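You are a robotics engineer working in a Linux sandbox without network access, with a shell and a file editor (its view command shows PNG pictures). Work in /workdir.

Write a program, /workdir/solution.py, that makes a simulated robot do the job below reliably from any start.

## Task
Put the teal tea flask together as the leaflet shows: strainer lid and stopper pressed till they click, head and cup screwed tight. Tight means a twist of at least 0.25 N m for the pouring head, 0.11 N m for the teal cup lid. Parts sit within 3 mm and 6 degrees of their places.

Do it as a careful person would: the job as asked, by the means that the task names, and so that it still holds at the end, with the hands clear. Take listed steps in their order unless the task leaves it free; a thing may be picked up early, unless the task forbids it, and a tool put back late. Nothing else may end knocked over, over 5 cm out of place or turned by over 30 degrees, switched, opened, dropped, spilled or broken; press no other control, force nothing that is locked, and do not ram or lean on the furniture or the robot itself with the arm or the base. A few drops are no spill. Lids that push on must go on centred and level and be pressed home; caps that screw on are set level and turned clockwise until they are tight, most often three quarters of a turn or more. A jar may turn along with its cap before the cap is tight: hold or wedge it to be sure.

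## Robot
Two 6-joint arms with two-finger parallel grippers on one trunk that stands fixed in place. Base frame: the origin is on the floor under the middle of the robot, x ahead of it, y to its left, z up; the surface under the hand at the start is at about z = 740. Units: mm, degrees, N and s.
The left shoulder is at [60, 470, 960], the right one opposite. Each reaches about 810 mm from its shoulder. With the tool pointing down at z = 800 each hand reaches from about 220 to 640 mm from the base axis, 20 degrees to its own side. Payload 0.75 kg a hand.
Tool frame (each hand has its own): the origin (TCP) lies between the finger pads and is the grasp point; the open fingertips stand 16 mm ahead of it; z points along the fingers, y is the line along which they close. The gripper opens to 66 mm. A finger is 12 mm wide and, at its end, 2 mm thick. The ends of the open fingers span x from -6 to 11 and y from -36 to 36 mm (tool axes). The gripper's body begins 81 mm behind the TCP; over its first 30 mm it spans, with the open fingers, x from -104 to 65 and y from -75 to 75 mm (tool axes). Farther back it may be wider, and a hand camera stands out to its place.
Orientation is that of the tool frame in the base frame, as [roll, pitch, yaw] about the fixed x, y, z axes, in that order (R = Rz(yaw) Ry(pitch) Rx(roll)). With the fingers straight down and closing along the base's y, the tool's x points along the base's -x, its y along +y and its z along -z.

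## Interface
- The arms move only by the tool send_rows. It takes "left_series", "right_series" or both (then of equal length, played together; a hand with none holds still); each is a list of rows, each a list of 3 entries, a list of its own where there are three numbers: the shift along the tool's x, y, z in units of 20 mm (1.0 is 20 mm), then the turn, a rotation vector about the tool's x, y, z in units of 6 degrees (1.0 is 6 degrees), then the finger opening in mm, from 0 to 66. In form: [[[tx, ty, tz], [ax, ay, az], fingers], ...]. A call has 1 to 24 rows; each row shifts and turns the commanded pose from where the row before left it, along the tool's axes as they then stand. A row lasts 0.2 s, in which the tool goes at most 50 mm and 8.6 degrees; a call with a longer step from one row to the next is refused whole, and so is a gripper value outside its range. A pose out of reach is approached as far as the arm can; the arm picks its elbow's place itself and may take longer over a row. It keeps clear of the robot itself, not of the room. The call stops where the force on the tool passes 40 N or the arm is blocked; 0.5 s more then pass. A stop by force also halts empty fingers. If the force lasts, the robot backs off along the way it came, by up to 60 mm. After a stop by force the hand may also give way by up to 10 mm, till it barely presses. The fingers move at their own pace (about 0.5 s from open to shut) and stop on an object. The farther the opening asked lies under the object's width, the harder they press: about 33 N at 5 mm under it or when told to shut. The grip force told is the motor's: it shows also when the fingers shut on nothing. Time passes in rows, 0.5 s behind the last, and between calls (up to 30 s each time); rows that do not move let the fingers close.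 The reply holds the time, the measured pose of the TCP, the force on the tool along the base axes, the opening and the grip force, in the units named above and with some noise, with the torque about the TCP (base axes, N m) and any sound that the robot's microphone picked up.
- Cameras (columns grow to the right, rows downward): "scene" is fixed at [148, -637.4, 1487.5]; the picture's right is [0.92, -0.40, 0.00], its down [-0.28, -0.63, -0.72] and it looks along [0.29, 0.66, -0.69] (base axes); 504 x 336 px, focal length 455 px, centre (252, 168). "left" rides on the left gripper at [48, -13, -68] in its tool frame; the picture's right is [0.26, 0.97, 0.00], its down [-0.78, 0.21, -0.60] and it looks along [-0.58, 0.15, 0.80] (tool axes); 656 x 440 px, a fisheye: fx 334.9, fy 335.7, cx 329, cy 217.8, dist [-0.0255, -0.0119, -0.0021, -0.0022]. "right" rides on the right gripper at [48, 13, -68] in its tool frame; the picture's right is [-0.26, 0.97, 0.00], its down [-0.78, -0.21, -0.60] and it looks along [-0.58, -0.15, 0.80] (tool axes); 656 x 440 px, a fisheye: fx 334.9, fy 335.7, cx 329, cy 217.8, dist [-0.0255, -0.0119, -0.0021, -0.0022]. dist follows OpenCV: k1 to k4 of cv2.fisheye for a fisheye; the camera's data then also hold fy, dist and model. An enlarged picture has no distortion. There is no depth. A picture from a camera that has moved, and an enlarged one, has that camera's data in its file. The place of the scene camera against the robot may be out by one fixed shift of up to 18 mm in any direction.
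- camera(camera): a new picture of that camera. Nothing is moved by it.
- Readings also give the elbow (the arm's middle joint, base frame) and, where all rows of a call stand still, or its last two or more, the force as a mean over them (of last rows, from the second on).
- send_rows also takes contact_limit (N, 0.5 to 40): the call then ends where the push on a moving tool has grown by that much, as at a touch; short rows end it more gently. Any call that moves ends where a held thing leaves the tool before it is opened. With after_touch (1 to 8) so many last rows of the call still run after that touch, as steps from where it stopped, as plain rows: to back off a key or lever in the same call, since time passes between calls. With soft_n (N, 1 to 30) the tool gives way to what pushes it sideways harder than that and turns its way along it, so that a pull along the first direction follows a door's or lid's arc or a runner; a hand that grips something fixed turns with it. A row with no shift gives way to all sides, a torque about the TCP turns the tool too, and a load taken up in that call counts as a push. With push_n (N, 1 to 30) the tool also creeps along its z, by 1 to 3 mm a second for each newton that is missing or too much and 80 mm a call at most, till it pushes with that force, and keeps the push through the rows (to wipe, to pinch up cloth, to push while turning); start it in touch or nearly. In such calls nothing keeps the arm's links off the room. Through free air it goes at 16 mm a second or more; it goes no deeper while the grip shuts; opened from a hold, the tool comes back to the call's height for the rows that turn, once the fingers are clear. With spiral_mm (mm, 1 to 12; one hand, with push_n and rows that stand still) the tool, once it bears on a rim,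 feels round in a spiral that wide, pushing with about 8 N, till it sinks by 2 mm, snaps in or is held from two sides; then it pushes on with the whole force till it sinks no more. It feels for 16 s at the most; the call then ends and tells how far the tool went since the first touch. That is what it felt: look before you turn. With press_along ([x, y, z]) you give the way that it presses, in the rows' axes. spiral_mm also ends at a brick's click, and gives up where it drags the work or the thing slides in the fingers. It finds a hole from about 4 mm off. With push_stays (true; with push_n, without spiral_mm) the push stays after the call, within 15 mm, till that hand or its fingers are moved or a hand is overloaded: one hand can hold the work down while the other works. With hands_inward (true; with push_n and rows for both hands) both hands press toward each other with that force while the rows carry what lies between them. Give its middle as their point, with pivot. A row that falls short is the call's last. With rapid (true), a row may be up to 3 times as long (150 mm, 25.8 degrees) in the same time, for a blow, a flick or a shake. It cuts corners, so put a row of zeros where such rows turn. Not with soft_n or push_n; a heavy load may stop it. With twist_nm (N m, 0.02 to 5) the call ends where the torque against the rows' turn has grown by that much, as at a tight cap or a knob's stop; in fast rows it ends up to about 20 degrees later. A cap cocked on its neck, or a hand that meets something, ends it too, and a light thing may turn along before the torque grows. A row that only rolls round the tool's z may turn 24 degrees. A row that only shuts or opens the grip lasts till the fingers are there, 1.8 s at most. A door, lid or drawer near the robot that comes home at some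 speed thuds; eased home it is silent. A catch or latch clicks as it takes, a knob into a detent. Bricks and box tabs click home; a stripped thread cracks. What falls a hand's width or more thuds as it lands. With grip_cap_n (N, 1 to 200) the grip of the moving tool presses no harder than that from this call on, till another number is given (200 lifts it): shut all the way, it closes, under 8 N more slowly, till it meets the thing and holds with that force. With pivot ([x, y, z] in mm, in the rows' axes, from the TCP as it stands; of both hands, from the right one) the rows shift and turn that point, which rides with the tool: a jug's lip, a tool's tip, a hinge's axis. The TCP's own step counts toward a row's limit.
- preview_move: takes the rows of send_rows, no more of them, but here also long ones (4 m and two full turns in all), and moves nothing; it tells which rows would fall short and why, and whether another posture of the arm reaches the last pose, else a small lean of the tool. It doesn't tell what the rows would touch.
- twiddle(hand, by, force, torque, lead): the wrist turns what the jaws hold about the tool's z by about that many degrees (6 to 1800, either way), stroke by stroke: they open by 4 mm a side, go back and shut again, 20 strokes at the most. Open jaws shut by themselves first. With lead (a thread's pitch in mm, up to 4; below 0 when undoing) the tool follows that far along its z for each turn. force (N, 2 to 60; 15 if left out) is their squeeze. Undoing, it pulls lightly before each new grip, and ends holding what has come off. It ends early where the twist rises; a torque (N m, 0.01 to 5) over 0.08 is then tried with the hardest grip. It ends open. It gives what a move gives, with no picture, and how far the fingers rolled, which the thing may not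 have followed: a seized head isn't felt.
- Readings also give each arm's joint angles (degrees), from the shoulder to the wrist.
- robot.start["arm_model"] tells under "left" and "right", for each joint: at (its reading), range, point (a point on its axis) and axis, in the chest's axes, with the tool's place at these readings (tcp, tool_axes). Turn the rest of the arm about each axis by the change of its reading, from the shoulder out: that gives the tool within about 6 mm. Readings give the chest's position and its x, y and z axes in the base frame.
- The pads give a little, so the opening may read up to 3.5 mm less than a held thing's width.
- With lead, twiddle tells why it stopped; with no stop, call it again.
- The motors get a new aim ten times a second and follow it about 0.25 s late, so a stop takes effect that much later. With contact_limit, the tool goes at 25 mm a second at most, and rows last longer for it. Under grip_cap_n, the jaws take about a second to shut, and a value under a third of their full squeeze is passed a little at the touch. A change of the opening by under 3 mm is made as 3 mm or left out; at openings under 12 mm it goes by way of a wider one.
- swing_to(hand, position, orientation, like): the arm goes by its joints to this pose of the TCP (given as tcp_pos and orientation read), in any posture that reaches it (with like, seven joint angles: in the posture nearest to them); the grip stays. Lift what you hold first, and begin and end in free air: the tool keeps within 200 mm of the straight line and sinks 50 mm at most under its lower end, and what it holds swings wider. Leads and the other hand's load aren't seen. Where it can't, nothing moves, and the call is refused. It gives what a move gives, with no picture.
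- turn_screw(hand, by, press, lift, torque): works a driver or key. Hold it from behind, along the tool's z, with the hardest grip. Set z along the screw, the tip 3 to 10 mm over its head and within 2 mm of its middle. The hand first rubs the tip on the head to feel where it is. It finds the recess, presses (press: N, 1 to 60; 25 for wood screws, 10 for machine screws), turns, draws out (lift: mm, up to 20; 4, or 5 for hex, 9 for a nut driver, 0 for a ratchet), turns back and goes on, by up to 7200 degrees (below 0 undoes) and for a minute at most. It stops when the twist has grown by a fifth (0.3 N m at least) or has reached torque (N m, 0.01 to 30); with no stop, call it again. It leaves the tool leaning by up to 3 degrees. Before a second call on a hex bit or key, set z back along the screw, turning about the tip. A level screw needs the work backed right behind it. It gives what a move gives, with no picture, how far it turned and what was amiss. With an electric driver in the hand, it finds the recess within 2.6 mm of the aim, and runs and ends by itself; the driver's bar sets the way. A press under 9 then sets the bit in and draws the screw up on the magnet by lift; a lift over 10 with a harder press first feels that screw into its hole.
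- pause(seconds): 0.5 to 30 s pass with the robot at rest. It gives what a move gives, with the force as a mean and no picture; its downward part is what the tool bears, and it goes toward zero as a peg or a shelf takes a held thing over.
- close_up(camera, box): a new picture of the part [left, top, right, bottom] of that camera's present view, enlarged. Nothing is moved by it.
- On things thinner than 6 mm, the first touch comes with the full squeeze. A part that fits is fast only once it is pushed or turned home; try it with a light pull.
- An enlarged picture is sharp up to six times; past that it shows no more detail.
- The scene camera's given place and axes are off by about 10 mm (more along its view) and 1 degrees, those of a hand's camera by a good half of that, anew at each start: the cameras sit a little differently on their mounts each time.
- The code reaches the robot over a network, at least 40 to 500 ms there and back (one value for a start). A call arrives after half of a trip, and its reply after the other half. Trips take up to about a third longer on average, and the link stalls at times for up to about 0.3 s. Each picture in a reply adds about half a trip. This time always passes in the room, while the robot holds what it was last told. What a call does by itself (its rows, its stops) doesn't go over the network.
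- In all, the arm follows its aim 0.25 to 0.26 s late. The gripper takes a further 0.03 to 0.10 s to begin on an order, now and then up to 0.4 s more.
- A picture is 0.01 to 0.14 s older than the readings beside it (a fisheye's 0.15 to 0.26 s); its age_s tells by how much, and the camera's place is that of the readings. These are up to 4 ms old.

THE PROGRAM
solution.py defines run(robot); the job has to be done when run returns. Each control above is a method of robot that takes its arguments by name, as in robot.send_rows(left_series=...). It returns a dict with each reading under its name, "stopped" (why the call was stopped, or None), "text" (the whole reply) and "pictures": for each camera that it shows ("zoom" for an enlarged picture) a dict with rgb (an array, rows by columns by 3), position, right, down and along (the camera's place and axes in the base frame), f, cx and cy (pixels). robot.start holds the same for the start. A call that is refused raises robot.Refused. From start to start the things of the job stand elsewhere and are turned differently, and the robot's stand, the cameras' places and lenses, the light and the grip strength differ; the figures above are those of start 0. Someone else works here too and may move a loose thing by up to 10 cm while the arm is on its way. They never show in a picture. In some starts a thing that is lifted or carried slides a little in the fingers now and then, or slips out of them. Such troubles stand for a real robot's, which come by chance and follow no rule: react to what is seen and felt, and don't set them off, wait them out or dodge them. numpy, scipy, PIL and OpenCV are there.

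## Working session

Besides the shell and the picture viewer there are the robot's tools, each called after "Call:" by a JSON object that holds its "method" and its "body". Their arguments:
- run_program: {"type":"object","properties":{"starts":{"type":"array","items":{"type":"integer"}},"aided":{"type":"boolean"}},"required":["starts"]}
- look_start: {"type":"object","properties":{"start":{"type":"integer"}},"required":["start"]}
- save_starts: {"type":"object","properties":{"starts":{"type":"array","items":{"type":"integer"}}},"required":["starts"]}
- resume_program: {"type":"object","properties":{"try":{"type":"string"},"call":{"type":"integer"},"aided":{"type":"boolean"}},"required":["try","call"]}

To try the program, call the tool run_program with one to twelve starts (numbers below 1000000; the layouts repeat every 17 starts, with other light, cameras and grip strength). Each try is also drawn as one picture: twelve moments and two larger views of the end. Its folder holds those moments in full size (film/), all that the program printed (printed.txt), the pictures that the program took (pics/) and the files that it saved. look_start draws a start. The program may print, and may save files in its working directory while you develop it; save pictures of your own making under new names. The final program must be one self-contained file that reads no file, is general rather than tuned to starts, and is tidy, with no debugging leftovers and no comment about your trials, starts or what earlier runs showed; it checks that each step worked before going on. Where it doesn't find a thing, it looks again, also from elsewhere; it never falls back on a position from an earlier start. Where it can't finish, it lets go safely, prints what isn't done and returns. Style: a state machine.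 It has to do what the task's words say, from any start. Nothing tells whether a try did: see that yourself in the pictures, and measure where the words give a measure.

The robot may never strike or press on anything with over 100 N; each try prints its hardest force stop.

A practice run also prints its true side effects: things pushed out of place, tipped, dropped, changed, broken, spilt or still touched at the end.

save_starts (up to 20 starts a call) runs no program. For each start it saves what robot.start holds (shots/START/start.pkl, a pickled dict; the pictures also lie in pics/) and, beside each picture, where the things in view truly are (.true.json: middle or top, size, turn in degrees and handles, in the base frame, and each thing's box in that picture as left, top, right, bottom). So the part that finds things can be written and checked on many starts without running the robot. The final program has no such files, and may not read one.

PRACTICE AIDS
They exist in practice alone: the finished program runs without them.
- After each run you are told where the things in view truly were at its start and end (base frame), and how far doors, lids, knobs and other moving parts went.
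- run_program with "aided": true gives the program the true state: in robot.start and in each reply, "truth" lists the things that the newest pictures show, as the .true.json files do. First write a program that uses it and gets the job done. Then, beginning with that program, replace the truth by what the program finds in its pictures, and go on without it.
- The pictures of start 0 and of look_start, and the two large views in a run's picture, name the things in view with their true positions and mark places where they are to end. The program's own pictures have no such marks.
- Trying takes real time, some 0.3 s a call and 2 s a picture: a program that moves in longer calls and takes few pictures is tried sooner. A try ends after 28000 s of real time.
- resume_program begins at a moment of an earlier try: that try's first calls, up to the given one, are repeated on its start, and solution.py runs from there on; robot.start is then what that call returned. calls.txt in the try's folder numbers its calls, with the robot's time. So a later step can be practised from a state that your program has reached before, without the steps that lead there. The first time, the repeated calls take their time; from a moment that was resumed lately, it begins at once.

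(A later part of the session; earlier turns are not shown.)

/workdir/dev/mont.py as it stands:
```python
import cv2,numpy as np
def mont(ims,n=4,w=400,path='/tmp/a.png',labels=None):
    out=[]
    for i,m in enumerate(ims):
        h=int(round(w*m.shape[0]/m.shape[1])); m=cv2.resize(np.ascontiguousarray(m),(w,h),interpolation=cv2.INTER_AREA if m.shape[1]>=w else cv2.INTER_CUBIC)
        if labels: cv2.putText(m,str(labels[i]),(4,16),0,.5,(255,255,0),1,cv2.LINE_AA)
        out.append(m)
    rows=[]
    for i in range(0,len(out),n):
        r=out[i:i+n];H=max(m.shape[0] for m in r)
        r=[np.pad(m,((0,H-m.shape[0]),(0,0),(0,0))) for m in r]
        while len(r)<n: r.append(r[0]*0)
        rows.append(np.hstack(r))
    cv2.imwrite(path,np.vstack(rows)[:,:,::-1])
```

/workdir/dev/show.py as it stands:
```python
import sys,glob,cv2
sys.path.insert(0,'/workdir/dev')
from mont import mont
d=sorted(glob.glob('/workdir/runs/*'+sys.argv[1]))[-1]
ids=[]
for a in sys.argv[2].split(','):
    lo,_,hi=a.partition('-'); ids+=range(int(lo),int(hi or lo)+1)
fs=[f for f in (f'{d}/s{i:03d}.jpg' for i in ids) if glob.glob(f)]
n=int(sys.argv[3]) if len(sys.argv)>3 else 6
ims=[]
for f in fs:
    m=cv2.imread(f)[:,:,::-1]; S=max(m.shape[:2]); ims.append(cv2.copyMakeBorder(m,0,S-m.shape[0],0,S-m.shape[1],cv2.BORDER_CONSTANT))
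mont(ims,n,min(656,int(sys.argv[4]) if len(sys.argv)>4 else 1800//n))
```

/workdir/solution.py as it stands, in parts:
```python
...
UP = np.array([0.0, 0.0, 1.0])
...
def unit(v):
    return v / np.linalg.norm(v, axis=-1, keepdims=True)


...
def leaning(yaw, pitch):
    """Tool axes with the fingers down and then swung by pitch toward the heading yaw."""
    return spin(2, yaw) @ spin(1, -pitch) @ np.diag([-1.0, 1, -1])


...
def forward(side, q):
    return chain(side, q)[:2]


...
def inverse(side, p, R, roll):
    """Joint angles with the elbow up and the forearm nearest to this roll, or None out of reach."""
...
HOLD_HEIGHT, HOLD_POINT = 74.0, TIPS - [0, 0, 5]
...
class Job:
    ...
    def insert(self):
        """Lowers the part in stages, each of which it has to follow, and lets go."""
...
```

View /workdir/runs/024_start0/film.png

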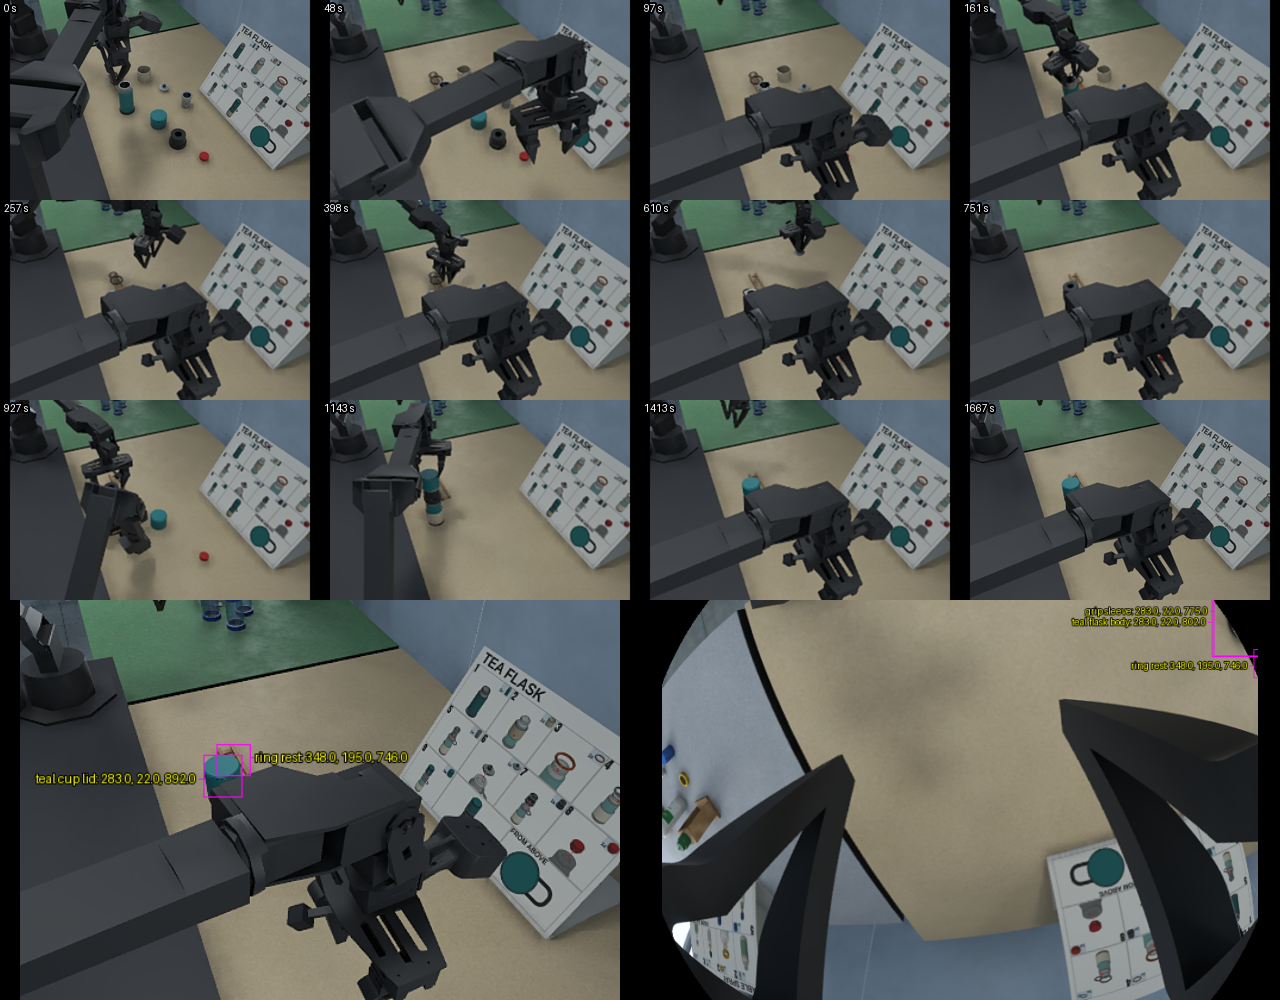

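```bash
cd /workdir && grep -v "settle" runs/024_start0/log.txt | cut -c1-220 | head -300
```

```text
   0 -- call 0 prepare
  11 -- call 10 survey
  68 survey {'strainer lid': (4, 514.0, 110.0), 'pouring head': (4, 439.0, -162.0), 'red stopper': (3, 488.0, -251.0), 'orange seal': (3, 350.0, 137.0), 'cup lid': (4, 414.0, -61.0), 'carry ring': (4, 348.0, 222.0), 'fla
 114 survey {'strainer lid': (9, 514.0, 109.0), 'pouring head': (9, 439.0, -162.0), 'red stopper': (7, 488.0, -251.0), 'cup lid': (8, 414.0, -61.0), 'flask body': (6, 335.0, 54.0), 'carry ring': (6, 348.0, 222.0), 'leaf 
 114 -- call 60 plan
 125 station [280.  20. 740.] 13.51 [array([-1.89,  0.36,  0.07,  3.63, -1.76,  2.03, -0.02, -0.01, -0.04,  0.07,  0.22]), array([-1.64, -0.31,  0.41,  2.49,  1.35,  1.09, -0.19,  0.08, -0.18, -0.05,  0.29])]
 125 -- call 60 take
 125    grip flask body left score 30 yaw -60 pitch 0
 135       [pic 1] 0.93
 135    note flask body score 0.93 [ 0.6  -0.06  0.47  0.78  0.82] [335.61  54.03 740.6 ] 0.55
 138       [pic 2] 0.96
 143    gripped 41.5 32.9 [  2.89  -1.27 123.19] [ 0.    0.01 -1.  ]
 145 -- call 70 place_flask
 155       [pic 3] held 0.97
 155    held 0.97 [  3.66  -0.97 122.93] [ 0.    0.01 -1.  ] 41.3 moved [-0.39  0.08  0.21]
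 164 -- call 79 advance
 164 == ['grip sleeve']
 164 -- call 79 take
 164    grip grip sleeve left score 29 yaw -40 pitch 0
 171       [pic 4] 0.91
 171    note grip sleeve score 0.91 [-0.11 -0.6  -1.53  0.47  0.55] [463.34 200.17 738.11] 0.5
 175       [pic 5] 0.91
 178    gripped 57.5 10.3 [ 3.58  0.32 52.28] [ 0.    0.01 -1.  ]
 181 -- call 90 align
 192       [pic 6] held 0.93
 192    held 0.93 [ 4.14 -0.18 51.75] [ 0.    0.01 -1.  ] 57.5 moved [ 0.37 -0.26  0.68]
 195       [pic 7] 0.95
 195    note flask body score 0.95 [0.05 0.11 0.92 0.74 0.8 ] [279.58  19.54 741.32] 0.52
 204       [pic 8] held 0.93
 204    held 0.93 [ 4.14 -0.16 51.75] [ 0.    0.01 -1.  ] 57.5 moved [ 0.52 -0.5   0.18]
 216 -- call 104 insert
 219    lowered 90.0 [0.08 0.01 0.49] [ 2.89 -5.08  2.45] 57.5
 224    lowered 69.75 [-0.3  -0.05  0.84] [ 0.35 -0.98 -0.71] 57.5
 228    lowered 49.5 [-0.4  -0.08  0.24] [-0.37  0.38  0.14] 57.5
 233    lowered 29.25 [-0.84 -0.44  0.07] [ 0.18  0.78 -0.06] 57.5
 237    lowered 9.0 [ 0.94 -2.12  8.8 ] [-2.33  2.72  9.85] 57.5
 237 TROUBLE the grip sleeve doesn't go on
 237 -- call 109 recover
 255       [pic 9] held 0.95
 255    held 0.95 [ 5.77 -0.65 59.56] [-0.    0.02 -1.  ] 57.5 moved [-0.96  0.01 -7.96]
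 269 -- call 123 survey
 328 survey {'strainer lid': (4, 514.0, 109.0), 'orange seal': (5, 350.0, 137.0), 'pouring head': (4, 439.0, -163.0), 'red stopper': (3, 488.0, -252.0), 'cup lid': (3, 414.0, -61.0), 'flask body': (3, 279.0, 20.0), 'carr
 328 -- call 151 take
 328    grip grip sleeve left score 30 yaw -50 pitch 0
 334       [pic 10] 0.91
 334    note grip sleeve score 0.91 [ 0.03 -0.02 -0.36  0.44  0.53] [440.79  38.57 739.47] 0.49
 337       [pic 11] 0.90
 345    gripped 57.5 9.5 [ 3.29 -0.92 51.68] [ 0.    0.01 -1.  ]
 347 -- call 165 align
 356       [pic 12] held 0.93
 356    held 0.93 [ 4.21 -0.1  51.73] [ 0.  0. -1.] 57.5 moved [0.22 0.37 0.2 ]
 357       [pic 13] 0.96
 358    note flask body score 0.96 [0.05 0.12 1.05 0.8  0.8 ] [279.26  20.54 741.42] 0.53
 365       [pic 14] held 0.92
 365    held 0.92 [ 4.2  -0.09 51.72] [ 0.  0. -1.] 57.5 moved [ 0.23 -0.54  0.06]
 368 -- call 175 insert
 371    lowered 90.0 [-0.3   0.01  0.3 ] [-0.57  0.97 -0.15] 57.5
 375    lowered 69.75 [-0.45 -0.32  1.68] [-0.17 -0.69  0.11] 57.5
 378    lowered 49.5 [-0.66 -0.23  1.53] [ 0.22 -0.46 -0.38] 57.5
 382    lowered 29.25 [-1.63  1.55  0.12] [-1.86  4.18 -0.3 ] 57.5
 385    lowered 9.0 [-0.64 -0.29  0.29] [ 2.15 -3.96  4.82] 57.5
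 389 -- call 182 inspect
 394       [pic 15] inspect 0.92 0.81
 394    inspect [278.77  20.84 741.35] 0.92 [ 0.73 -0.81 -2.26] tilt 1.52 0.81 False
 394 -- call 187 advance
 394 == ['orange seal']
 394 -- call 187 take
 394    grip orange seal left score 26 yaw 30 pitch 0
 400       [pic 16] 0.91
 400    note orange seal score 0.91 [ 0.37 -0.15 -0.51  0.07  0.04] [350.24 136.69 751.41] 0.36
 405       [pic 17] 0.94
 411    gripped 3.9 13.8 [ 2.73 23.92 16.68] [-0.01 -0.   -1.  ]
 414 -- call 199 align
 423       [pic 18] held 0.92
 423    held 0.92 [ 3.64 23.88 15.85] [-0.01 -0.01 -1.  ] 4.1 moved [-0.18  0.15  0.61]
 425       [pic 19] 0.93
 425    note flask body score 0.93 [0.03 0.12 0.94 0.13 1.47] [279.44  20.13 741.13] 0.7
 432       [pic 20] held 0.91
 432    held 0.91 [ 3.62 23.88 15.86] [-0.01 -0.01 -1.  ] 4.1 moved [ 0.26 -0.6  -0.13]
 444 -- call 213 insert
 446    lowered 119.5 [ 0.2  -0.25  3.27] [ 1.85 -4.09  7.32] 4.1
 452 -- call 216 inspect
 458       [pic 21] inspect 0.88 0.93
 458    inspect [279.69  19.99 740.73] 0.88 [-0.75  0.3  -0.23] tilt 0.28 0.93 False
 458 -- call 220 advance
 458 == ['carry ring']
 458 -- call 220 take
 458    grip carry ring left score 29 yaw -70 pitch 0
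 467       [pic 22] 0.90
 468    loop 92.0 0.31
 469    note carry ring score 0.90 [ 0.31 -0.03 -0.93  0.07  0.08] [348.47 221.76 750.89] 0.39
 472       [pic 23] 0.91
 475    gripped 54.2 9.3 [ 3.24 -0.9  16.74] [ 0.    0.01 -1.  ]
 478 -- call 232 align
 490       [pic 24] held 0.91
 490    held 0.91 [ 4.4   0.06 16.53] [ 0.    0.01 -1.  ] 54.2 moved [-0.05  0.31  0.03]
 492       [pic 25] 0.86
 492    note flask body score 0.86 [0.04 0.09 0.71 0.07 1.45] [279.44  20.13 740.86] 0.69
 500       [pic 26] held 0.90
 500    held 0.90 [ 4.39  0.05 16.52] [ 0.    0.01 -1.  ] 54.2 moved [ 0.47 -0.62 -0.31]
 512 -- call 245 insert
 518    lowered 114.0 [ 0.04 -0.45  0.92] [ 3.83 -8.56  3.48] 54.2
 524    lowered 103.0 [-0.12 -0.69  0.81] [ 1.22 -1.85  3.69] 54.2
 532 -- call 249 inspect
 543       [pic 27] inspect 0.82 0.85
 543    inspect [279.51  20.02 741.13] 0.82 [ 0.1  -0.76  0.27] tilt 0.45 0.85 False
 543 -- call 254 advance
 543 == ['leaf basket']
 543 -- call 254 take
 543    grip leaf basket right score 23 yaw 40 pitch 27
 555       [pic 28] 0.89
 555    note leaf basket score 0.89 [-0.2   0.31  0.36  0.23  0.08] [546.26 -17.29 740.91] 0.14
 558       [pic 29] 0.90
 565    gripped 40.3 12.7 [28.19 -0.51 64.92] [-0.46 -0.   -0.89]
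 570 -- call 267 align
 581       [pic 30] held 0.91
 581    held 0.91 [26.92 -0.35 64.06] [-0.46  0.01 -0.89] 40.3 moved [0.1  0.25 1.3 ]
 584       [pic 31] 0.87
 584    note flask body score 0.87 [ 0.   -0.15  0.65 -0.42  0.58] [279.39  19.68 740.96] 0.34
 595       [pic 32] held 0.92
 595    held 0.92 [26.99 -0.35 64.01] [-0.46  0.01 -0.89] 40.3 moved [-1.1  -0.28 -0.03]
 601 -- call 277 insert
 605    lowered 114.0 [0.03 0.06 0.87] [-0.3   0.43  0.04] 40.3
 612    lowered 93.25 [0.72 0.09 1.61] [ 0.04 -0.12 -0.25] 40.3
 620    lowered 72.5 [-0.62  0.53  2.27] [0.04 0.16 0.29] 40.3
 626 -- call 282 inspect
 635       [pic 33] inspect 0.80 0.95
 635    inspect [278.92  19.71 740.24] 0.80 [-0.72  0.35  0.15] tilt 0.32 0.95 False
 635 -- call 287 advance
 635 == ['strainer lid']
 635 -- call 287 take
 635    grip strainer lid left score 28 yaw -80 pitch 0
 646       [pic 34] 0.85
 646    note strainer lid score 0.85 [-0.19 -0.25 -1.48  0.32  0.22] [513.78 108.78 738.19] 0.49
 650       [pic 35] 0.87
 658    gripped 11.7 20.6 [ 3.59  0.47 26.27] [ 0.01  0.01 -1.  ]
 663 -- call 300 align
 673       [pic 36] held 0.91
 673    held 0.91 [ 3.95  0.06 24.91] [ 0.01 -0.   -1.  ] 11.7 moved [ 0.33 -0.07  1.3 ]
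 675       [pic 37] 0.82
 675    note flask body score 0.82 [ 0.06  0.14  1.13 -0.66  0.73] [279.81  20.62 741.4 ] 0.45
 683       [pic 38] held 0.90
 683    held 0.90 [ 3.98  0.06 24.95] [ 0.01 -0.   -1.  ] 11.7 moved [ 0.63 -1.12 -0.11]
 690 -- call 311 insert
 694    lowered 127.5 [ 0.53 -0.93  1.73] [-0.67  1.56  3.84] 11.7
 704 -- call 314 inspect
 711       [pic 39] inspect 0.76 0.90
 711    inspect [279.53  20.89 740.73] 0.76 [-0.76  0.37  2.12] tilt 0.49 0.90 False
 711 -- call 319 press
 721       [pic 40] 0.87
 737    press 8 [ 0.73 -0.56 -4.2 ] [ 3.79 -6.69 11.47] False
 743    press 15 [ 0.64 -0.34 -4.29] [ 2.99 -4.2  15.3 ] False
 749    press 21 [ 0.73  0.37 -4.32] [ 5.12 -7.94 21.29] False
 757    HEARD snap
 757    press 27 [-0.2   1.48 -4.78] [ 2.27 -5.42 25.55] True
 767 -- call 337 inspect
 775       [pic 41] inspect 0.78 0.91
 775    inspect [279.28  21.48 741.18] 0.78 [0.03 0.3  0.43] tilt 0.47 0.91 True
 775 -- call 342 advance
 775 == ['pouring head']
 775 -- call 342 take
 775    grip pouring head right score 30 yaw 40 pitch 0
 786       [pic 42] 0.89
 786    note pouring head score 0.89 [ 0.4   0.76 -0.    0.17  0.02] [ 438.93 -160.85  740.02] 0.15
 791       [pic 43] 0.94
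 795    gripped 48.6 22.6 [ 3.84  0.51 47.21] [ 0. -0. -1.]
 799 -- call 354 align
 810       [pic 44] held 0.94
 810    held 0.94 [ 3.08  0.06 46.46] [ 0. -0. -1.] 48.6 moved [-0.38  0.64  0.69]
 813       [pic 45] 0.89
 813    note flask body score 0.89 [ 0.07 -0.13  1.13  0.01 -0.6 ] [278.72  20.98 741.61] 0.26
 823       [pic 46] held 0.92
 823    held 0.92 [ 3.08  0.08 46.48] [ 0. -0. -1.] 48.6 moved [-0.65 -0.34  0.27]
 838 -- call 368 insert
 842    lowered 124.0 [-0.04 -0.46 -1.06] [2.91 5.89 4.97] 48.6
 848    lowered 113.5 [0.33 0.46 2.26] [0.09 0.31 0.32] 48.6
 854 -- call 372 inspect
 861       [pic 47] inspect 0.93 0.90
 861    inspect [278.67  20.44 740.94] 0.93 [-0.15  0.64  5.65] tilt 0.28 0.90 False
 861 -- call 377 hold
 866 TROUBLE the right arm refused a move: it found no way there; nothing moved
 866 -- call 381 recover
 866 -- call 381 survey
 925 survey {'red stopper': (3, 487.0, -251.0), 'cup lid': (3, 413.0, -60.0)}
 970 survey {'cup lid': (7, 414.0, -60.0), 'red stopper': (6, 488.0, -251.0), 'flask body': (4, 279.0, 20.0)}
 970 -- call 431 inspect
 979       [pic 48] inspect 0.94 0.91
 979    inspect [278.92  20.26 741.28] 0.94 [-0.15  0.66  5.6 ] tilt 0.27 0.91 False
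 979 -- call 435 hold
 994       [pic 49] 0.69
 994    holder sees right 95.94 [ 0.83  0.27 -0.76] [ 0. -0.  1.] 0.69
1004    holding 51.0 [-1.35 -1.37  3.61] [ 51.1   48.9  109.9  -52.35 -72.39  15.  ] [0.5  0.84 0.57]
1051       [pic 50] 0.94
1094 -- call 453 screw
1130    stroke [281.34  23.17 903.86] friction 0.0
1205    turned to 122.5 0.04 48.5 [-0.1 -2.3  4.5]
1256    stroke [280.61  22.99 899.78] friction 0.01
1321    turned to 122.5 0.01 49.0 [-3.5  4.5  0. ]
1361    stroke [281.14  22.58 897.19] friction -0.0
1401    STOP left stopped in row 16 (left hand): the torque grew by the amount asked; the commanded pose is now the measured one [ 1.4 -1.1  0.7] 48.6
1401    turned to 23.3 -0.15 48.6 [ 1.4 -1.1  0.7]
1413    tighten 23.9 twist 0.24 goal 0.44 holder -0.18
1419    tighten 25.2 twist 0.27 goal 0.44 holder -0.19
1425    tighten 26.3 twist 0.35 goal 0.44 holder -0.33
1430    tighten 27.0 twist 0.31 goal 0.44 holder -0.26
1436    tighten 28.0 twist 0.40 goal 0.44 holder -0.36
1442    tighten 28.2 twist 0.38 goal 0.44 holder -0.31
1447    tighten 28.7 twist 0.42 goal 0.44 holder -0.37
1453    tighten 29.1 twist 0.43 goal 0.44 holder -0.37
1459    tighten 29.5 twist 0.48 goal 0.44 holder -0.36
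1464    tighten 29.7 twist 0.35 goal 0.44 holder -0.36
1470    tighten 30.4 twist 0.48 goal 0.44 holder -0.36
1475    tighten 30.7 twist 0.42 goal 0.44 holder -0.36
1481    tighten 31.0 twist 0.43 goal 0.44 holder -0.36
1487    tighten 31.2 twist 0.42 goal 0.44 holder -0.36
1493    tighten 31.8 twist 0.50 goal 0.44 holder -0.44
1500    tighten 32.1 twist 0.42 goal 0.44 holder -0.37
1508    tighten 32.2 twist 0.37 goal 0.44 holder -0.29
1516    tighten 32.7 twist 0.52 goal 0.44 holder -0.44
1522    tighten 32.9 twist 0.45 goal 0.44 holder -0.39
1564 -- call 496 inspect
1571       [pic 51] inspect 0.84 0.93
1571    inspect [280.35  20.97 742.2 ] 0.84 [ 0.23  0.1  -1.11] tilt 0.44 0.93 True
1571 -- call 500 advance
1571 == ['red stopper']
1571 -- call 500 take
1571    grip red stopper right score 29 yaw 20 pitch 0
1582       [pic 52] 0.92
1582    note red stopper score 0.92 [ 0.28  0.53 -0.09  0.01  0.03] [ 488.07 -250.33  739.9 ] 0.07
1585       [pic 53] 0.96
1589    gripped 28.4 23.2 [ 4.68  0.46 26.11] [-0.  0. -1.]
1592 -- call 512 align
1601       [pic 54] held 0.94
1602    held 0.94 [ 4.2  -0.14 26.13] [-0.    0.01 -1.  ] 28.4 moved [-0.29  0.32 -0.11]
1604       [pic 55] 0.90
1604    note flask body score 0.90 [ 0.04 -0.08  0.67  0.39 -0.36] [280.05  20.49 740.9 ] 0.23
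1611       [pic 56] held 0.94
1611    held 0.94 [ 4.35 -0.07 26.02] [-0.01  0.   -1.  ] 28.4 moved [-0.73 -0.26 -0.07]
1622 -- call 527 insert
1627    lowered 151.5 [ 0.32 -0.01  1.81] [0.89 1.8  8.84] 28.4
1634 -- call 530 inspect
1640       [pic 57] inspect 0.90 0.93
1640    inspect [280.    20.58 740.61] 0.90 [-0.15 -0.09  1.94] tilt 0.18 0.93 False
1640 -- call 535 press
1648       [pic 58] 0.98
1658    press 8 [ 0.35 -0.17 -4.8 ] [-0.06  0.4  10.54] False
1662    HEARD snap
1662    press 15 [ 0.33  0.31 -5.96] [ 2.88 -4.85 18.09] True
1670 -- call 551 inspect
1676       [pic 59] inspect 0.89 0.98
1676    inspect [280.32  20.5  741.11] 0.89 [-0.2   0.32  0.73] tilt 0.4 0.98 True
1676 -- call 556 advance
1676 == ['cup lid']
1676 -- call 556 take
1676    grip cup lid right score 30 yaw 50 pitch 0
1688       [pic 60] 0.96
1689    note cup lid score 0.96 [ 0.1   0.1   0.06 -0.13  0.55] [413.84 -60.49 740.05] 0.39
1692       [pic 61] 0.93
1698    gripped 56.8 12.7 [ 3.1  -0.04 49.13] [ 0.  0. -1.]
1701 -- call 570 align
1710       [pic 62] held 0.92
1710    held 0.92 [ 2.64  0.04 53.82] [ 0. -0. -1.] 56.3 moved [-0.16  0.34 -4.47]
1713       [pic 63] 0.92
1713    note flask body score 0.92 [ 0.05 -0.09  0.81  0.37 -0.35] [280.35  20.59 741.13] 0.22
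1721       [pic 64] held 0.90
1721    held 0.90 [ 2.84 -0.03 53.74] [-0. -0. -1.] 56.3 moved [-0.53 -0.68 -0.19]
1724 -- call 580 insert
1729    lowered 148.5 [-0.27 -0.09 -0.79] [ 0.02 -0.85 -0.39] 56.3
1737    lowered 129.0 [0.11 0.66 1.88] [-2.95 -7.78  7.34] 56.3
1742 -- call 584 inspect
1748       [pic 65] inspect 0.94 0.89
1748    inspect [280.91  20.49 740.46] 0.94 [-0.06 -0.04  4.4 ] tilt 0.34 0.89 False
1748 -- call 589 hold
1758       [pic 66] 0.78
1758    holder sees right 95.75 [ 0.54 -1.11 -0.59] [ 0.   -0.01  1.  ] 0.78
1768    holding 50.5 [-1.57 -1.89  4.4 ] [ 50.83  48.83 110.08 -52.42 -72.36  15.  ] [0.2  0.37 0.21]
1791       [pic 67] 0.97
1804 -- call 605 screw
1822    stroke [281.92  20.23 921.47] friction 0.02
1845    turned to 122.4 0.02 56.6 [-1.9  4.3  0.1]
1869    stroke [282.63  21.21 917.67] friction 0.01
1894    STOP left stopped in row 23 (left hand): the torque grew by the amount asked; the commanded pose is now the measured one [-1.9  3.8 -1.7] 56.6
1894    turned to 103.7 -0.14 56.6 [-1.9  3.8 -1.7]
1902    tighten 104.1 twist 0.20 goal 0.24 holder -0.16
1908    tighten 104.4 twist 0.18 goal 0.24 holder -0.17
1912    tighten 104.7 twist 0.16 goal 0.24 holder -0.13
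1917    tighten 105.3 twist 0.20 goal 0.24 holder -0.15
1924    tighten 106.1 twist 0.19 goal 0.24 holder -0.16
1931    tighten 106.5 twist 0.20 goal 0.24 holder -0.15
1938    tighten 106.7 twist 0.15 goal 0.24 holder -0.13
1945    tighten 108.1 twist 0.19 goal 0.24 holder -0.16
1951    tighten 108.1 twist 0.16 goal 0.24 holder -0.13
1956    tighten 108.6 twist 0.20 goal 0.24 holder -0.15
1962    tighten 109.3 twist 0.18 goal 0.24 holder -0.17
1967    tighten 109.8 twist 0.22 goal 0.24 holder -0.13
1973    tighten 110.5 twist 0.22 goal 0.24 holder -0.17
1980    tighten 110.5 twist 0.18 goal 0.24 holder -0.15
1988    tighten 111.1 twist 0.22 goal 0.24 holder -0.15
1996    tighten 111.2 twist 0.22 goal 0.24 holder -0.16
2003    tighten 111.7 twist 0.22 goal 0.24 holder -0.15
```

```bash
cd /workdir && grep -v "settle" runs/024_start0/log.txt | cut -c1-200 | sed -n '301,420p'; echo ======; grep -v "settle" runs/024_start3/log.txt | cut -c1-200 | sed -n '1,130p'
```

```text
2009    tighten 112.3 twist 0.24 goal 0.24 holder -0.15
2015    tighten 112.3 twist 0.21 goal 0.24 holder -0.18
2020    tighten 112.9 twist 0.22 goal 0.24 holder -0.18
2025    tighten 113.0 twist 0.18 goal 0.24 holder -0.18
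2032    tighten 113.5 twist 0.19 goal 0.24 holder -0.18
2038    tighten 113.9 twist 0.26 goal 0.24 holder -0.19
2043    tighten 113.9 twist 0.22 goal 0.24 holder -0.2
2050    tighten 114.5 twist 0.23 goal 0.24 holder -0.19
2055    tighten 115.1 twist 0.25 goal 0.24 holder -0.17
2060    tighten 115.1 twist 0.18 goal 0.24 holder -0.14
2066    tighten 115.6 twist 0.21 goal 0.24 holder -0.17
2071    tighten 116.2 twist 0.25 goal 0.24 holder -0.18
2076    tighten 116.2 twist 0.24 goal 0.24 holder -0.17
2098    stroke [282.23  21.56 916.7 ] friction 0.01
2110    STOP left stopped in row 2 (left hand): the torque grew by the amount asked; the commanded pose is now the measured one [ 1.2 -2.3  0.1] 57.1
2110    turned to -150.5 -0.01 57.1 [ 1.2 -2.3  0.1]
2119    tighten -150.4 twist 0.27 goal 0.24 holder -0.21
2124    tighten -150.2 twist 0.35 goal 0.24 holder -0.28
2159 TROUBLE the right arm refused a move: it found no way there; nothing moved
2159 -- call 662 recover
2162 -- call 663 survey
2204 survey {}
2245 survey {'cup lid': (4, 280.0, 20.0)}
2245 TROUBLE not found: flask body
2245 -- call 713 recover
2245 -- call 713 survey
2295 survey {}
2331 survey {'cup lid': (3, 278.0, 21.0)}
2331 TROUBLE not found: flask body
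2331 -- call 763 recover
2331 -- call 763 survey
2371 survey {}
2406 survey {'cup lid': (4, 278.0, 22.0)}
2406 TROUBLE not found: flask body
2406 -- call 813 recover
2406 -- call 813 survey
2448 survey {'flask body': (3, 281.0, 20.0)}
2487 survey {'cup lid': (5, 281.0, 19.0)}
2487 TROUBLE not found: flask body
2487 -- call 863 recover
2487 -- call 863 report
======
   0 -- call 0 prepare
  10 -- call 10 survey
  60 survey {'cup lid': (5, 402.0, -174.0), 'pouring head': (4, 469.0, 33.0), 'strainer lid': (4, 424.0, 143.0), 'grip sleeve': (5, 306.0, 144.0), 'flask body': (4, 500.0, -99.0), 'red stopper': (2, 3
  60 -- call 38 plan
  75 station [280.  20. 740.] -7.84 [array([-1.42,  0.07, -0.16,  2.57, -0.64,  2.4 , -0.05,  0.01,  0.15, -0.02,  0.29]), array([-1.81, -0.23,  0.02,  4.35,  1.2 ,  1.64,  0.1 , -0.05, -0.06, -0.14, 
  75 -- call 38 take
  75    grip flask body right score 27 yaw 40 pitch 9
  85       [pic 1] 0.94
  85    note flask body score 0.94 [0.43 0.21 0.1  0.39 0.27] [501.25 -98.27 740.72] 0.34
  88       [pic 2] 0.96
  91    gripped 41.6 33.2 [ 20.9    0.39 124.44] [-0.16 -0.   -0.99]
  94 -- call 48 place_flask
 100       [pic 3] held 0.96
 100    held 0.96 [ 18.84  -0.07 132.97] [-0.14  0.   -0.99] 41.3 moved [ 1.17  3.29 -7.86]
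 107 -- call 57 advance
 107 == ['grip sleeve']
 107 -- call 57 take
 107    grip grip sleeve left score 28 yaw -20 pitch 0
 114       [pic 4] 0.89
 114    note grip sleeve score 0.89 [-0.17 -0.47 -0.13 -0.36 -0.47] [306.26 144.12 740.12] 0.55
 118       [pic 5] 0.90
 122    gripped 57.8 9.7 [ 3.38 -0.19 51.76] [ 0.   -0.01 -1.  ]
 124 -- call 71 align
 131       [pic 6] held 0.92
 131    held 0.92 [ 2.88  0.24 51.54] [ 0. -0. -1.] 57.8 moved [-0.45 -0.65  0.23]
 133       [pic 7] 0.90
 133    note flask body score 0.90 [-0.02 -0.04 -0.35 -0.7  -0.69] [278.74  19.29 739.19] 0.5
 139       [pic 8] held 0.91
 139    held 0.91 [ 2.9   0.26 51.53] [ 0.   -0.01 -1.  ] 57.5 moved [-0.66  0.16 -0.37]
 142 -- call 82 insert
 145    lowered 90.0 [ 0.24 -0.08  1.44] [ 0.04 -0.69  0.57] 57.5
 147    lowered 69.75 [ 0.55 -0.55  0.91] [0.68 0.67 0.34] 57.5
 151    lowered 49.5 [ 0.48  0.12 -0.49] [-1.84  1.73 -1.18] 57.5
 154    lowered 29.25 [ 1.06 -1.33  2.27] [ 1.08 -2.44  1.15] 57.5
 157    lowered 9.0 [ 0.34 -1.7   2.28] [ 0.18 -0.53 -0.57] 57.5
 161 -- call 89 inspect
 168       [pic 9] inspect 0.92 0.89
 168    inspect [277.82  18.68 739.42] 0.92 [-0.01 -0.01 -0.55] tilt 0.56 0.89 False
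 168 -- call 94 advance
 168 == ['orange seal']
 168 -- call 94 take
 168    grip orange seal left score 29 yaw -50 pitch 0
 173       [pic 10] 0.88
 173    note orange seal score 0.88 [-0.25 -0.13  0.3  -0.02 -0.  ] [504.85 257.01 752.62] 0.13
 176       [pic 11] 0.93
 182    gripped 4.3 11.9 [ 3.09 24.21 17.18] [ 0.   -0.01 -1.  ]
 185 -- call 106 align
 195       [pic 12] held 0.89
 195    held 0.89 [ 2.98 23.98 16.47] [ 0.01 -0.02 -1.  ] 4.3 moved [-0.66 -0.01  0.77]
 197       [pic 13] 0.95
 197    note flask body score 0.95 [-0.01 -0.05 -0.41 -0.63 -0.58] [277.84  18.23 739.38] 0.43
 204       [pic 14] held 0.89
 204    held 0.89 [ 2.95 23.93 16.44] [ 0.01 -0.02 -1.  ] 4.3 moved [-0.7   0.18 -0.14]
 209 -- call 117 insert
 212    lowered 119.5 [ 0.55 -0.84  2.36] [-0.1  -0.13  1.34] 4.3
 218 -- call 120 inspect
 225       [pic 15] inspect 0.84 0.34
 225    inspect [277.99  18.47 739.41] 0.84 [-5.02  5.22 21.7 ] tilt 3.19 0.34 False
 225 TROUBLE the orange seal isn't to be seen on the flask
 225 -- call 125 recover
 230 -- call 129 survey
 280 survey {'cup lid': (5, 403.0, -173.0), 'strainer lid': (4, 424.0, 144.0), 'pouring head': (3, 470.0, 34.0), 'red stopper': (2, 382.0, -10.0), 'carry ring': (2, 479.0, 339.0), 'leaf basket': (3, 3
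 320 survey {'cup lid': (8, 403.0, -173.0), 'pouring head': (7, 470.0, 34.0), 'strainer lid': (7, 425.0, 144.0), 'red stopper': (6, 382.0, -10.0), 'leaf basket': (7, 378.0, -95.0), 'carry ring': (5, 4
 320 -- call 179 inspect
 325       [pic 16] inspect 0.84 0.65
 325    inspect [278.93  18.03 739.18] 0.84 [ 1.72 -6.5  -6.1 ] tilt 2.32 0.65 False
 325 -- call 183 advance
 325 == ['carry ring']
 325 -- call 183 take
 325    grip carry ring left score 29 yaw -50 pitch 0
 332       [pic 17] 0.85
 333    loop 108.0 0.37
 333    note carry ring score 0.85 [ 0.37  0.09 -0.18 -0.04  0.01] [479.73 338.41 751.74] 0.11
 336       [pic 18] 0.86
 341    gripped 54.3 9.3 [ 3.71 -0.49 16.97] [-0.  0. -1.]
 343 -- call 196 align
 351       [pic 19] held 0.90
 351    held 0.90 [ 3.02  0.08 16.54] [ 0.06 -0.   -1.  ] 54.3 moved [-0.29 -0.72  0.46]
 353       [pic 20] 0.77
 353    note flask body score 0.77 [-0.03 -0.07 -0.53 -0.71 -0.4 ] [278.79  17.83 739.31] 0.39
 360       [pic 21] held 0.89
 360    held 0.89 [ 3.    0.07 16.55] [ 0.06  0.   -1.  ] 54.3 moved [-0.65 -0.23 -0.09]
 372 -- call 209 insert
 376    lowered 114.0 [-0.46 -1.82  1.2 ] [-1.49 -0.24  0.34] 50.5
 381    lowered 103.0 [-0.11 -2.59  3.1 ] [-1.54  2.26 -1.24] 47.2
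 384 -- call 213 inspect
 389       [pic 22] inspect 0.63 0.42
 390    inspect [279.02  17.2  739.43] 0.63 [  1.93  -2.9  -10.51] tilt 1.07 0.42 False
 390 TROUBLE the carry ring isn't to be seen on the flask
 390 -- call 218 recover
 394 -- call 222 survey
 439 survey {'cup lid': (5, 403.0, -173.0), 'strainer lid': (4, 425.0, 143.0), 'pouring head': (3, 470.0, 34.0), 'red stopper': (2, 382.0, -10.0), 'leaf basket': (3, 378.0, -95.0), 'flask body': (2, 2
 484 survey {'cup lid': (8, 403.0, -173.0), 'pouring head': (7, 470.0, 34.0), 'red stopper': (6, 382.0, -11.0), 'strainer lid': (7, 425.0, 144.0), 'leaf basket': (7, 378.0, -95.0), 'flask body': (4, 2
 484 -- call 272 take
 484 TROUBLE no hand has room to take the carry ring
 484 -- call 272 recover
 484 -- call 272 survey
 540 survey {'strainer lid': (5, 425.0, 143.0), 'red stopper': (4, 382.0, -10.0), 'cup lid': (4, 403.0, -173.0), 'pouring head': (3, 470.0, 34.0), 'flask body': (2, 278.0, 17.0), 'leaf basket': (3, 37
 590 survey {'red stopper': (8, 382.0, -11.0), 'strainer lid': (9, 425.0, 144.0), 'pouring head': (7, 470.0, 34.0), 'cup lid': (7, 403.0, -173.0), 'leaf basket': (6, 378.0, -96.0), 'flask body': (4, 2
 590 -- call 322 take
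 590 TROUBLE no hand has room to take the carry ring
 590 -- call 322 recover
 590 -- call 322 survey
 651 survey {'cup lid': (5, 403.0, -173.0), 'strainer lid': (4, 425.0, 143.0), 'pouring head': (4, 470.0, 34.0), 'red stopper': (2, 382.0, -11.0), 'flask body': (5, 278.0, 17.0), 'leaf basket': (3, 37
 700 survey {'pouring head': (10, 470.0, 34.0), 'strainer lid': (9, 425.0, 143.0), 'red stopper': (6, 382.0, -11.0), 'cup lid': (8, 403.0, -174.0), 'leaf basket': (6, 377.0, -95.0), 'flask body': (7, 
 700 -- call 372 take
 700 TROUBLE no hand has room to take the carry ring
 700 -- call 372 recover
 700 -- call 372 survey
 757 survey {'cup lid': (5, 403.0, -173.0), 'strainer lid': (4, 425.0, 143.0), 'pouring head': (3, 470.0, 34.0), 'red stopper': (2, 382.0, -11.0), 'leaf basket': (3, 377.0, -95.0), 'flask body': (2, 2
 810 survey {'cup lid': (8, 403.0, -174.0), 'pouring head': (7, 470.0, 34.0), 'red stopper': (6, 382.0, -11.0), 'strainer lid': (7, 425.0, 143.0), 'leaf basket': (7, 377.0, -95.0), 'flask body': (4, 2
 810 -- call 422 take
 810 TROUBLE no hand has room to take the carry ring
 810 -- call 422 recover
 810 -- call 422 report
```

```bash
cd /workdir; python3 dev/show.py 024_start3 12-22 4 450
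```

```text
(no output)
```

View /tmp/a.png

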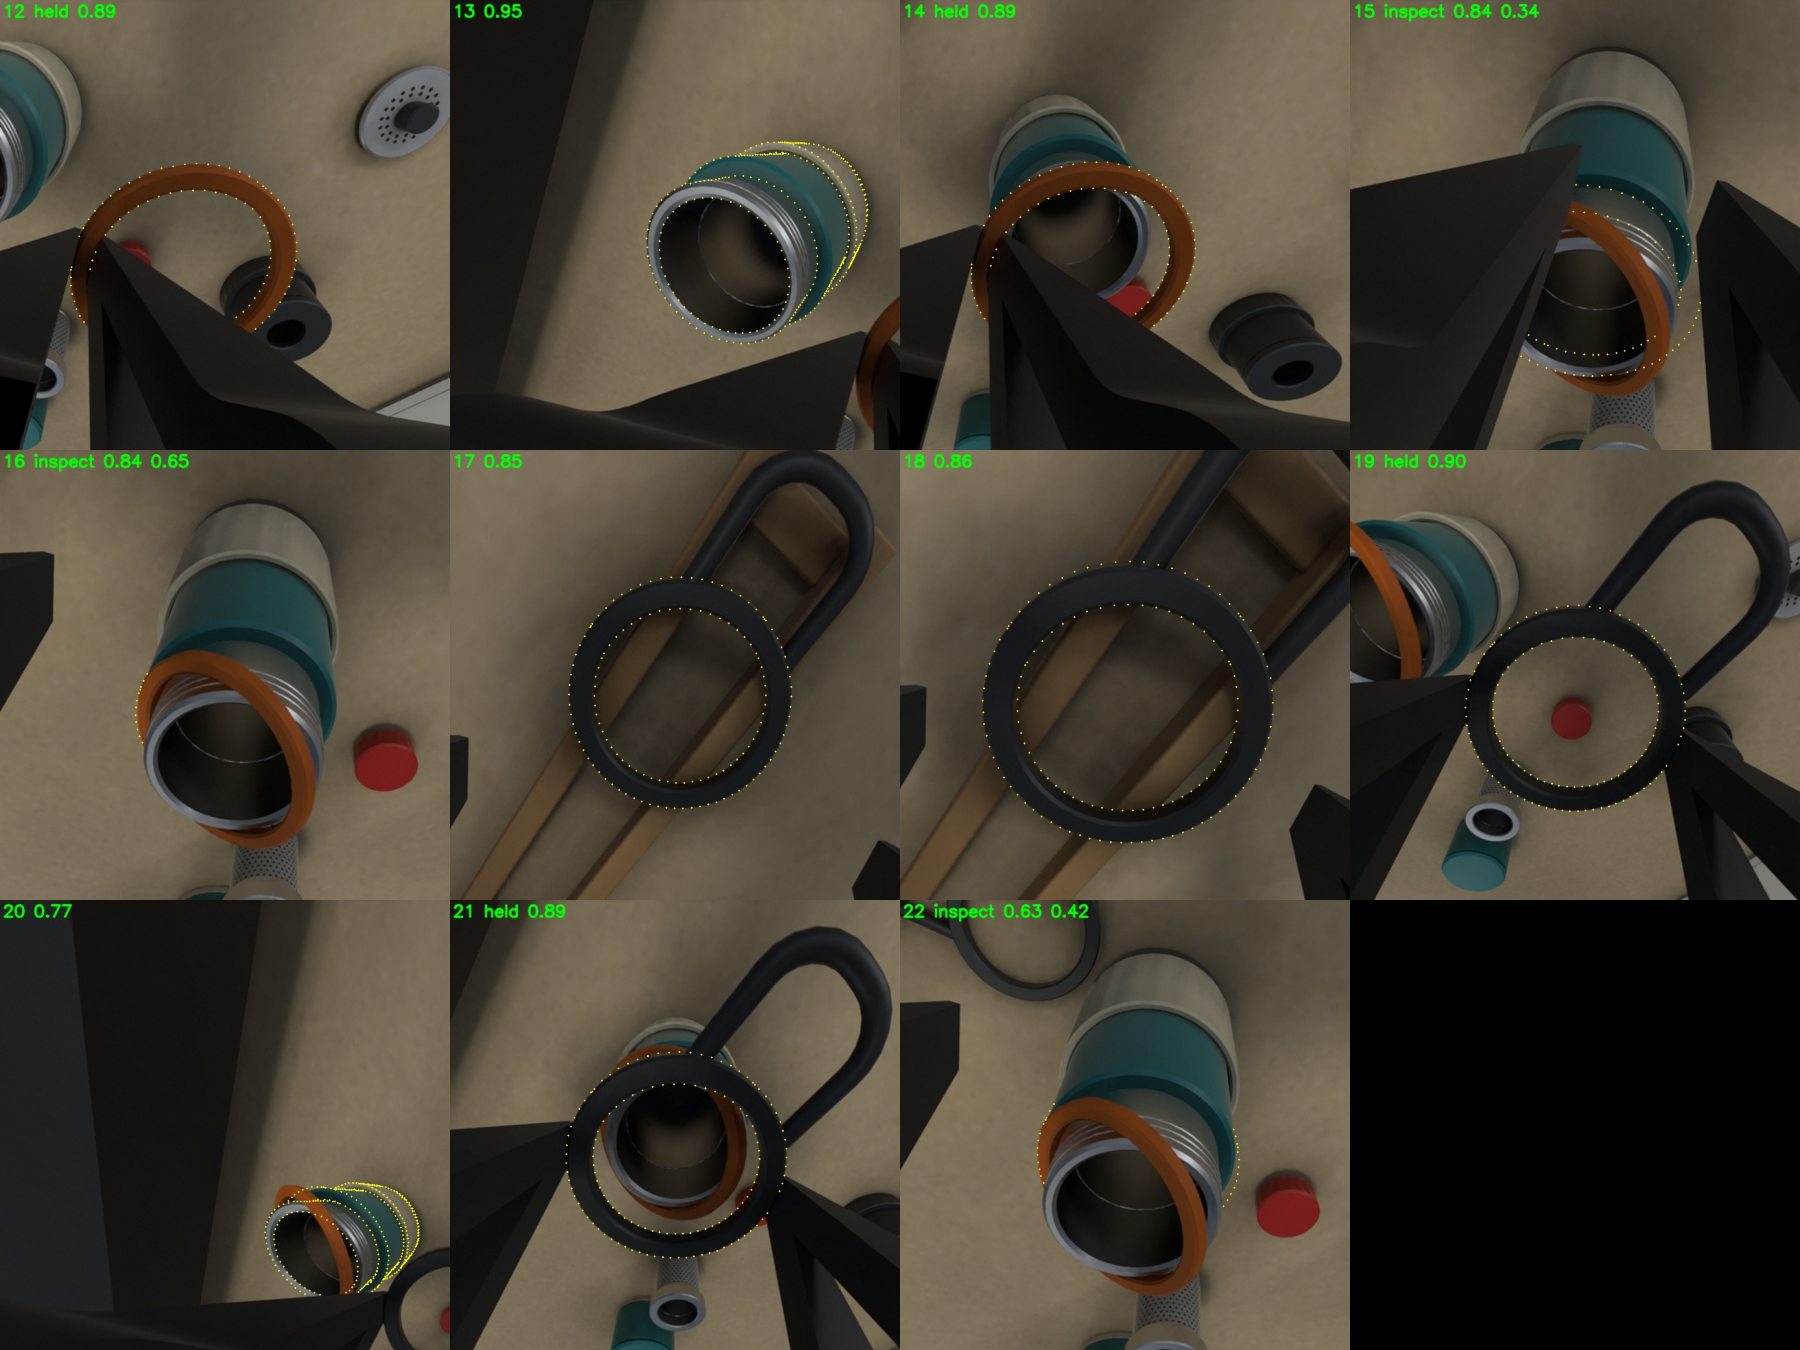

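```bash
cd /workdir && cat > /tmp/t1.py <<'E'
import sys; sys.path.insert(0,'/workdir')
import os; os.chdir('/tmp')
from solution import *
side='right'
qp=inverse(side,np.array([290,-430,1030.]),leaning(0,0),0)
for hd,h in ((96,150),(96,175),(96,171),(80,150),(66,150),(96,220),(96,260)):
    R=leaning(hd,85); p=np.array([280,20,814.])-R@HOLD_POINT-90*R[:,2]+h*UP
    q=inverse(side,p,R,0)
    path=[forward(side,qp+(q-qp)*s)[0] for s in np.linspace(0,1,21)]
    path=np.array(path); a,b=path[0],path[-1]; u=unit(b-a)
    d=path-a; off=np.linalg.norm(d-np.outer(d@u,u),axis=1)
    print(hd,h,qp,q,'minz',path[:,2].min().round(),'end',b[2].round(),'off',off.max().round(),'minx',path[:,0].min().round())
E
python3 /tmp/t1.py; grep -n "found no way" -B3 -A1 runs/024_start0/calls.txt | cut -c1-330 | head -40
```

```text
96 150 [  9.87 -23.61 119.14   0.    84.47   9.87] [ 37.39  15.21 127.99 -66.87 -67.63  33.57] minz 976.0 end 976.0 off 199.0 minx 290.0
96 175 [  9.87 -23.61 119.14   0.    84.47   9.87] [ 37.39  11.16 127.19 -68.8  -65.8   38.46] minz 1001.0 end 1001.0 off 198.0 minx 290.0
96 171 [  9.87 -23.61 119.14   0.    84.47   9.87] [ 37.39  11.79 127.35 -68.48 -66.08  37.66] minz 997.0 end 997.0 off 198.0 minx 290.0
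80 150 [  9.87 -23.61 119.14   0.    84.47   9.87] [ 49.25   7.81 140.6  -36.68 -58.48  18.31] minz 964.0 end 976.0 off 155.0 minx 263.0
66 150 [  9.87 -23.61 119.14   0.    84.47   9.87] [ 65.6    5.28 144.67  -0.49 -54.95   0.25] minz 953.0 end 976.0 off 122.0 minx 239.0
96 220 [  9.87 -23.61 119.14   0.    84.47   9.87] [ 37.39   4.73 124.69 -72.87 -62.86  47.82] minz 1020.0 end 1046.0 off 199.0 minx 290.0
96 260 [  9.87 -23.61 119.14   0.    84.47   9.87] [ 37.39   0.06 121.37 -77.01 -60.78  56.58] minz 1025.0 end 1086.0 off 203.0 minx 290.0
```

```bash
cd /workdir && cat dev/fit1.py; cat > /tmp/t2.py <<'E'
import sys; sys.path.insert(0,'/workdir/dev'); sys.path.insert(0,'/workdir')
from fit1 import *
E
ls runs/024_start3/*.pkl | head -50 | tr '\n' ' '; grep -n "heard\|snap" runs/024_start0/calls.txt | head -3 | cut -c1-300; sed -n '470,474p' runs/024_start0/calls.txt | cut -c1-400
```

```text
import sys; sys.path.insert(0,'/workdir/dev')
from off import *
import cv2
L=lib(); L.log=lambda *a:0
def load(run):
    V=pickle.load(open(f'/workdir/runs/{run}/views.pkl','rb')); st=pickle.load(open(f'/workdir/runs/{run}/state.pkl','rb')); arms=fake_arms(L,0)
    for a,e,m in zip(arms.values(),st['errors'],st['mount']): a.errors=e.copy(); a.mount=m
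    return V,st,arms
def mk(v,arms):
    a=arms[v['side']]; a.q=v['q']; a.width=v['width']; pic=dict(v['pic']); pic['rgb']=cv2.imdecode(pic['rgb'],1); return a.view(pic)
if __name__=='__main__':
  for run in ('017_start12','017_start22','017_start9'):
    V,st,arms=load(run); V=V[:-4]
    for a in arms.values(): a.errors[:]=0
    levels={k:f[2] for k,f in st['marks'].items()}
    det={k:[] for k in levels}; t=time.time()
    for v in V:
        if 'dist' in v['pic']:
            view=mk(v,arms)
            for k in det: det[k].append([L.Sighting(view,s) for s in L.detect(view,k,levels[k])])
    print(run,'detect',time.time()-t)
    pickle.dump({k:[[(s.arm.side,s.q,s.score,s.seen.foot,s.seen.axis) for s in ss] for ss in vv] for k,vv in det.items()},open(f'/tmp/det_{run}.pkl','wb'))
runs/024_start3/st0000.pkl runs/024_start3/st0010.pkl runs/024_start3/st0038.pkl runs/024_start3/st0048.pkl runs/024_start3/st0057.pkl runs/024_start3/st0071.pkl runs/024_start3/st0082.pkl runs/024_start3/st0089.pkl runs/024_start3/st0094.pkl runs/024_start3/st0106.pkl runs/024_start3/st0117.pkl runs/024_start3/st0120.pkl runs/024_start3/st0125.pkl runs/024_start3/st0129.pkl runs/024_start3/st0179.pkl runs/024_start3/st0183.pkl runs/024_start3/st0196.pkl runs/024_start3/st0209.pkl runs/024_start3/st0213.pkl runs/024_start3/st0218.pkl runs/024_start3/st0222.pkl runs/024_start3/st0272.pkl runs/024_start3/st0322.pkl runs/024_start3/st0372.pkl runs/024_start3/st0422.pkl runs/024_start3/views.pkl 470 940.4 s send_rows
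471 941.9 s send_rows
472 943.5 s send_rows
473 945.1 s send_rows
474 946.7 s send_rows
```

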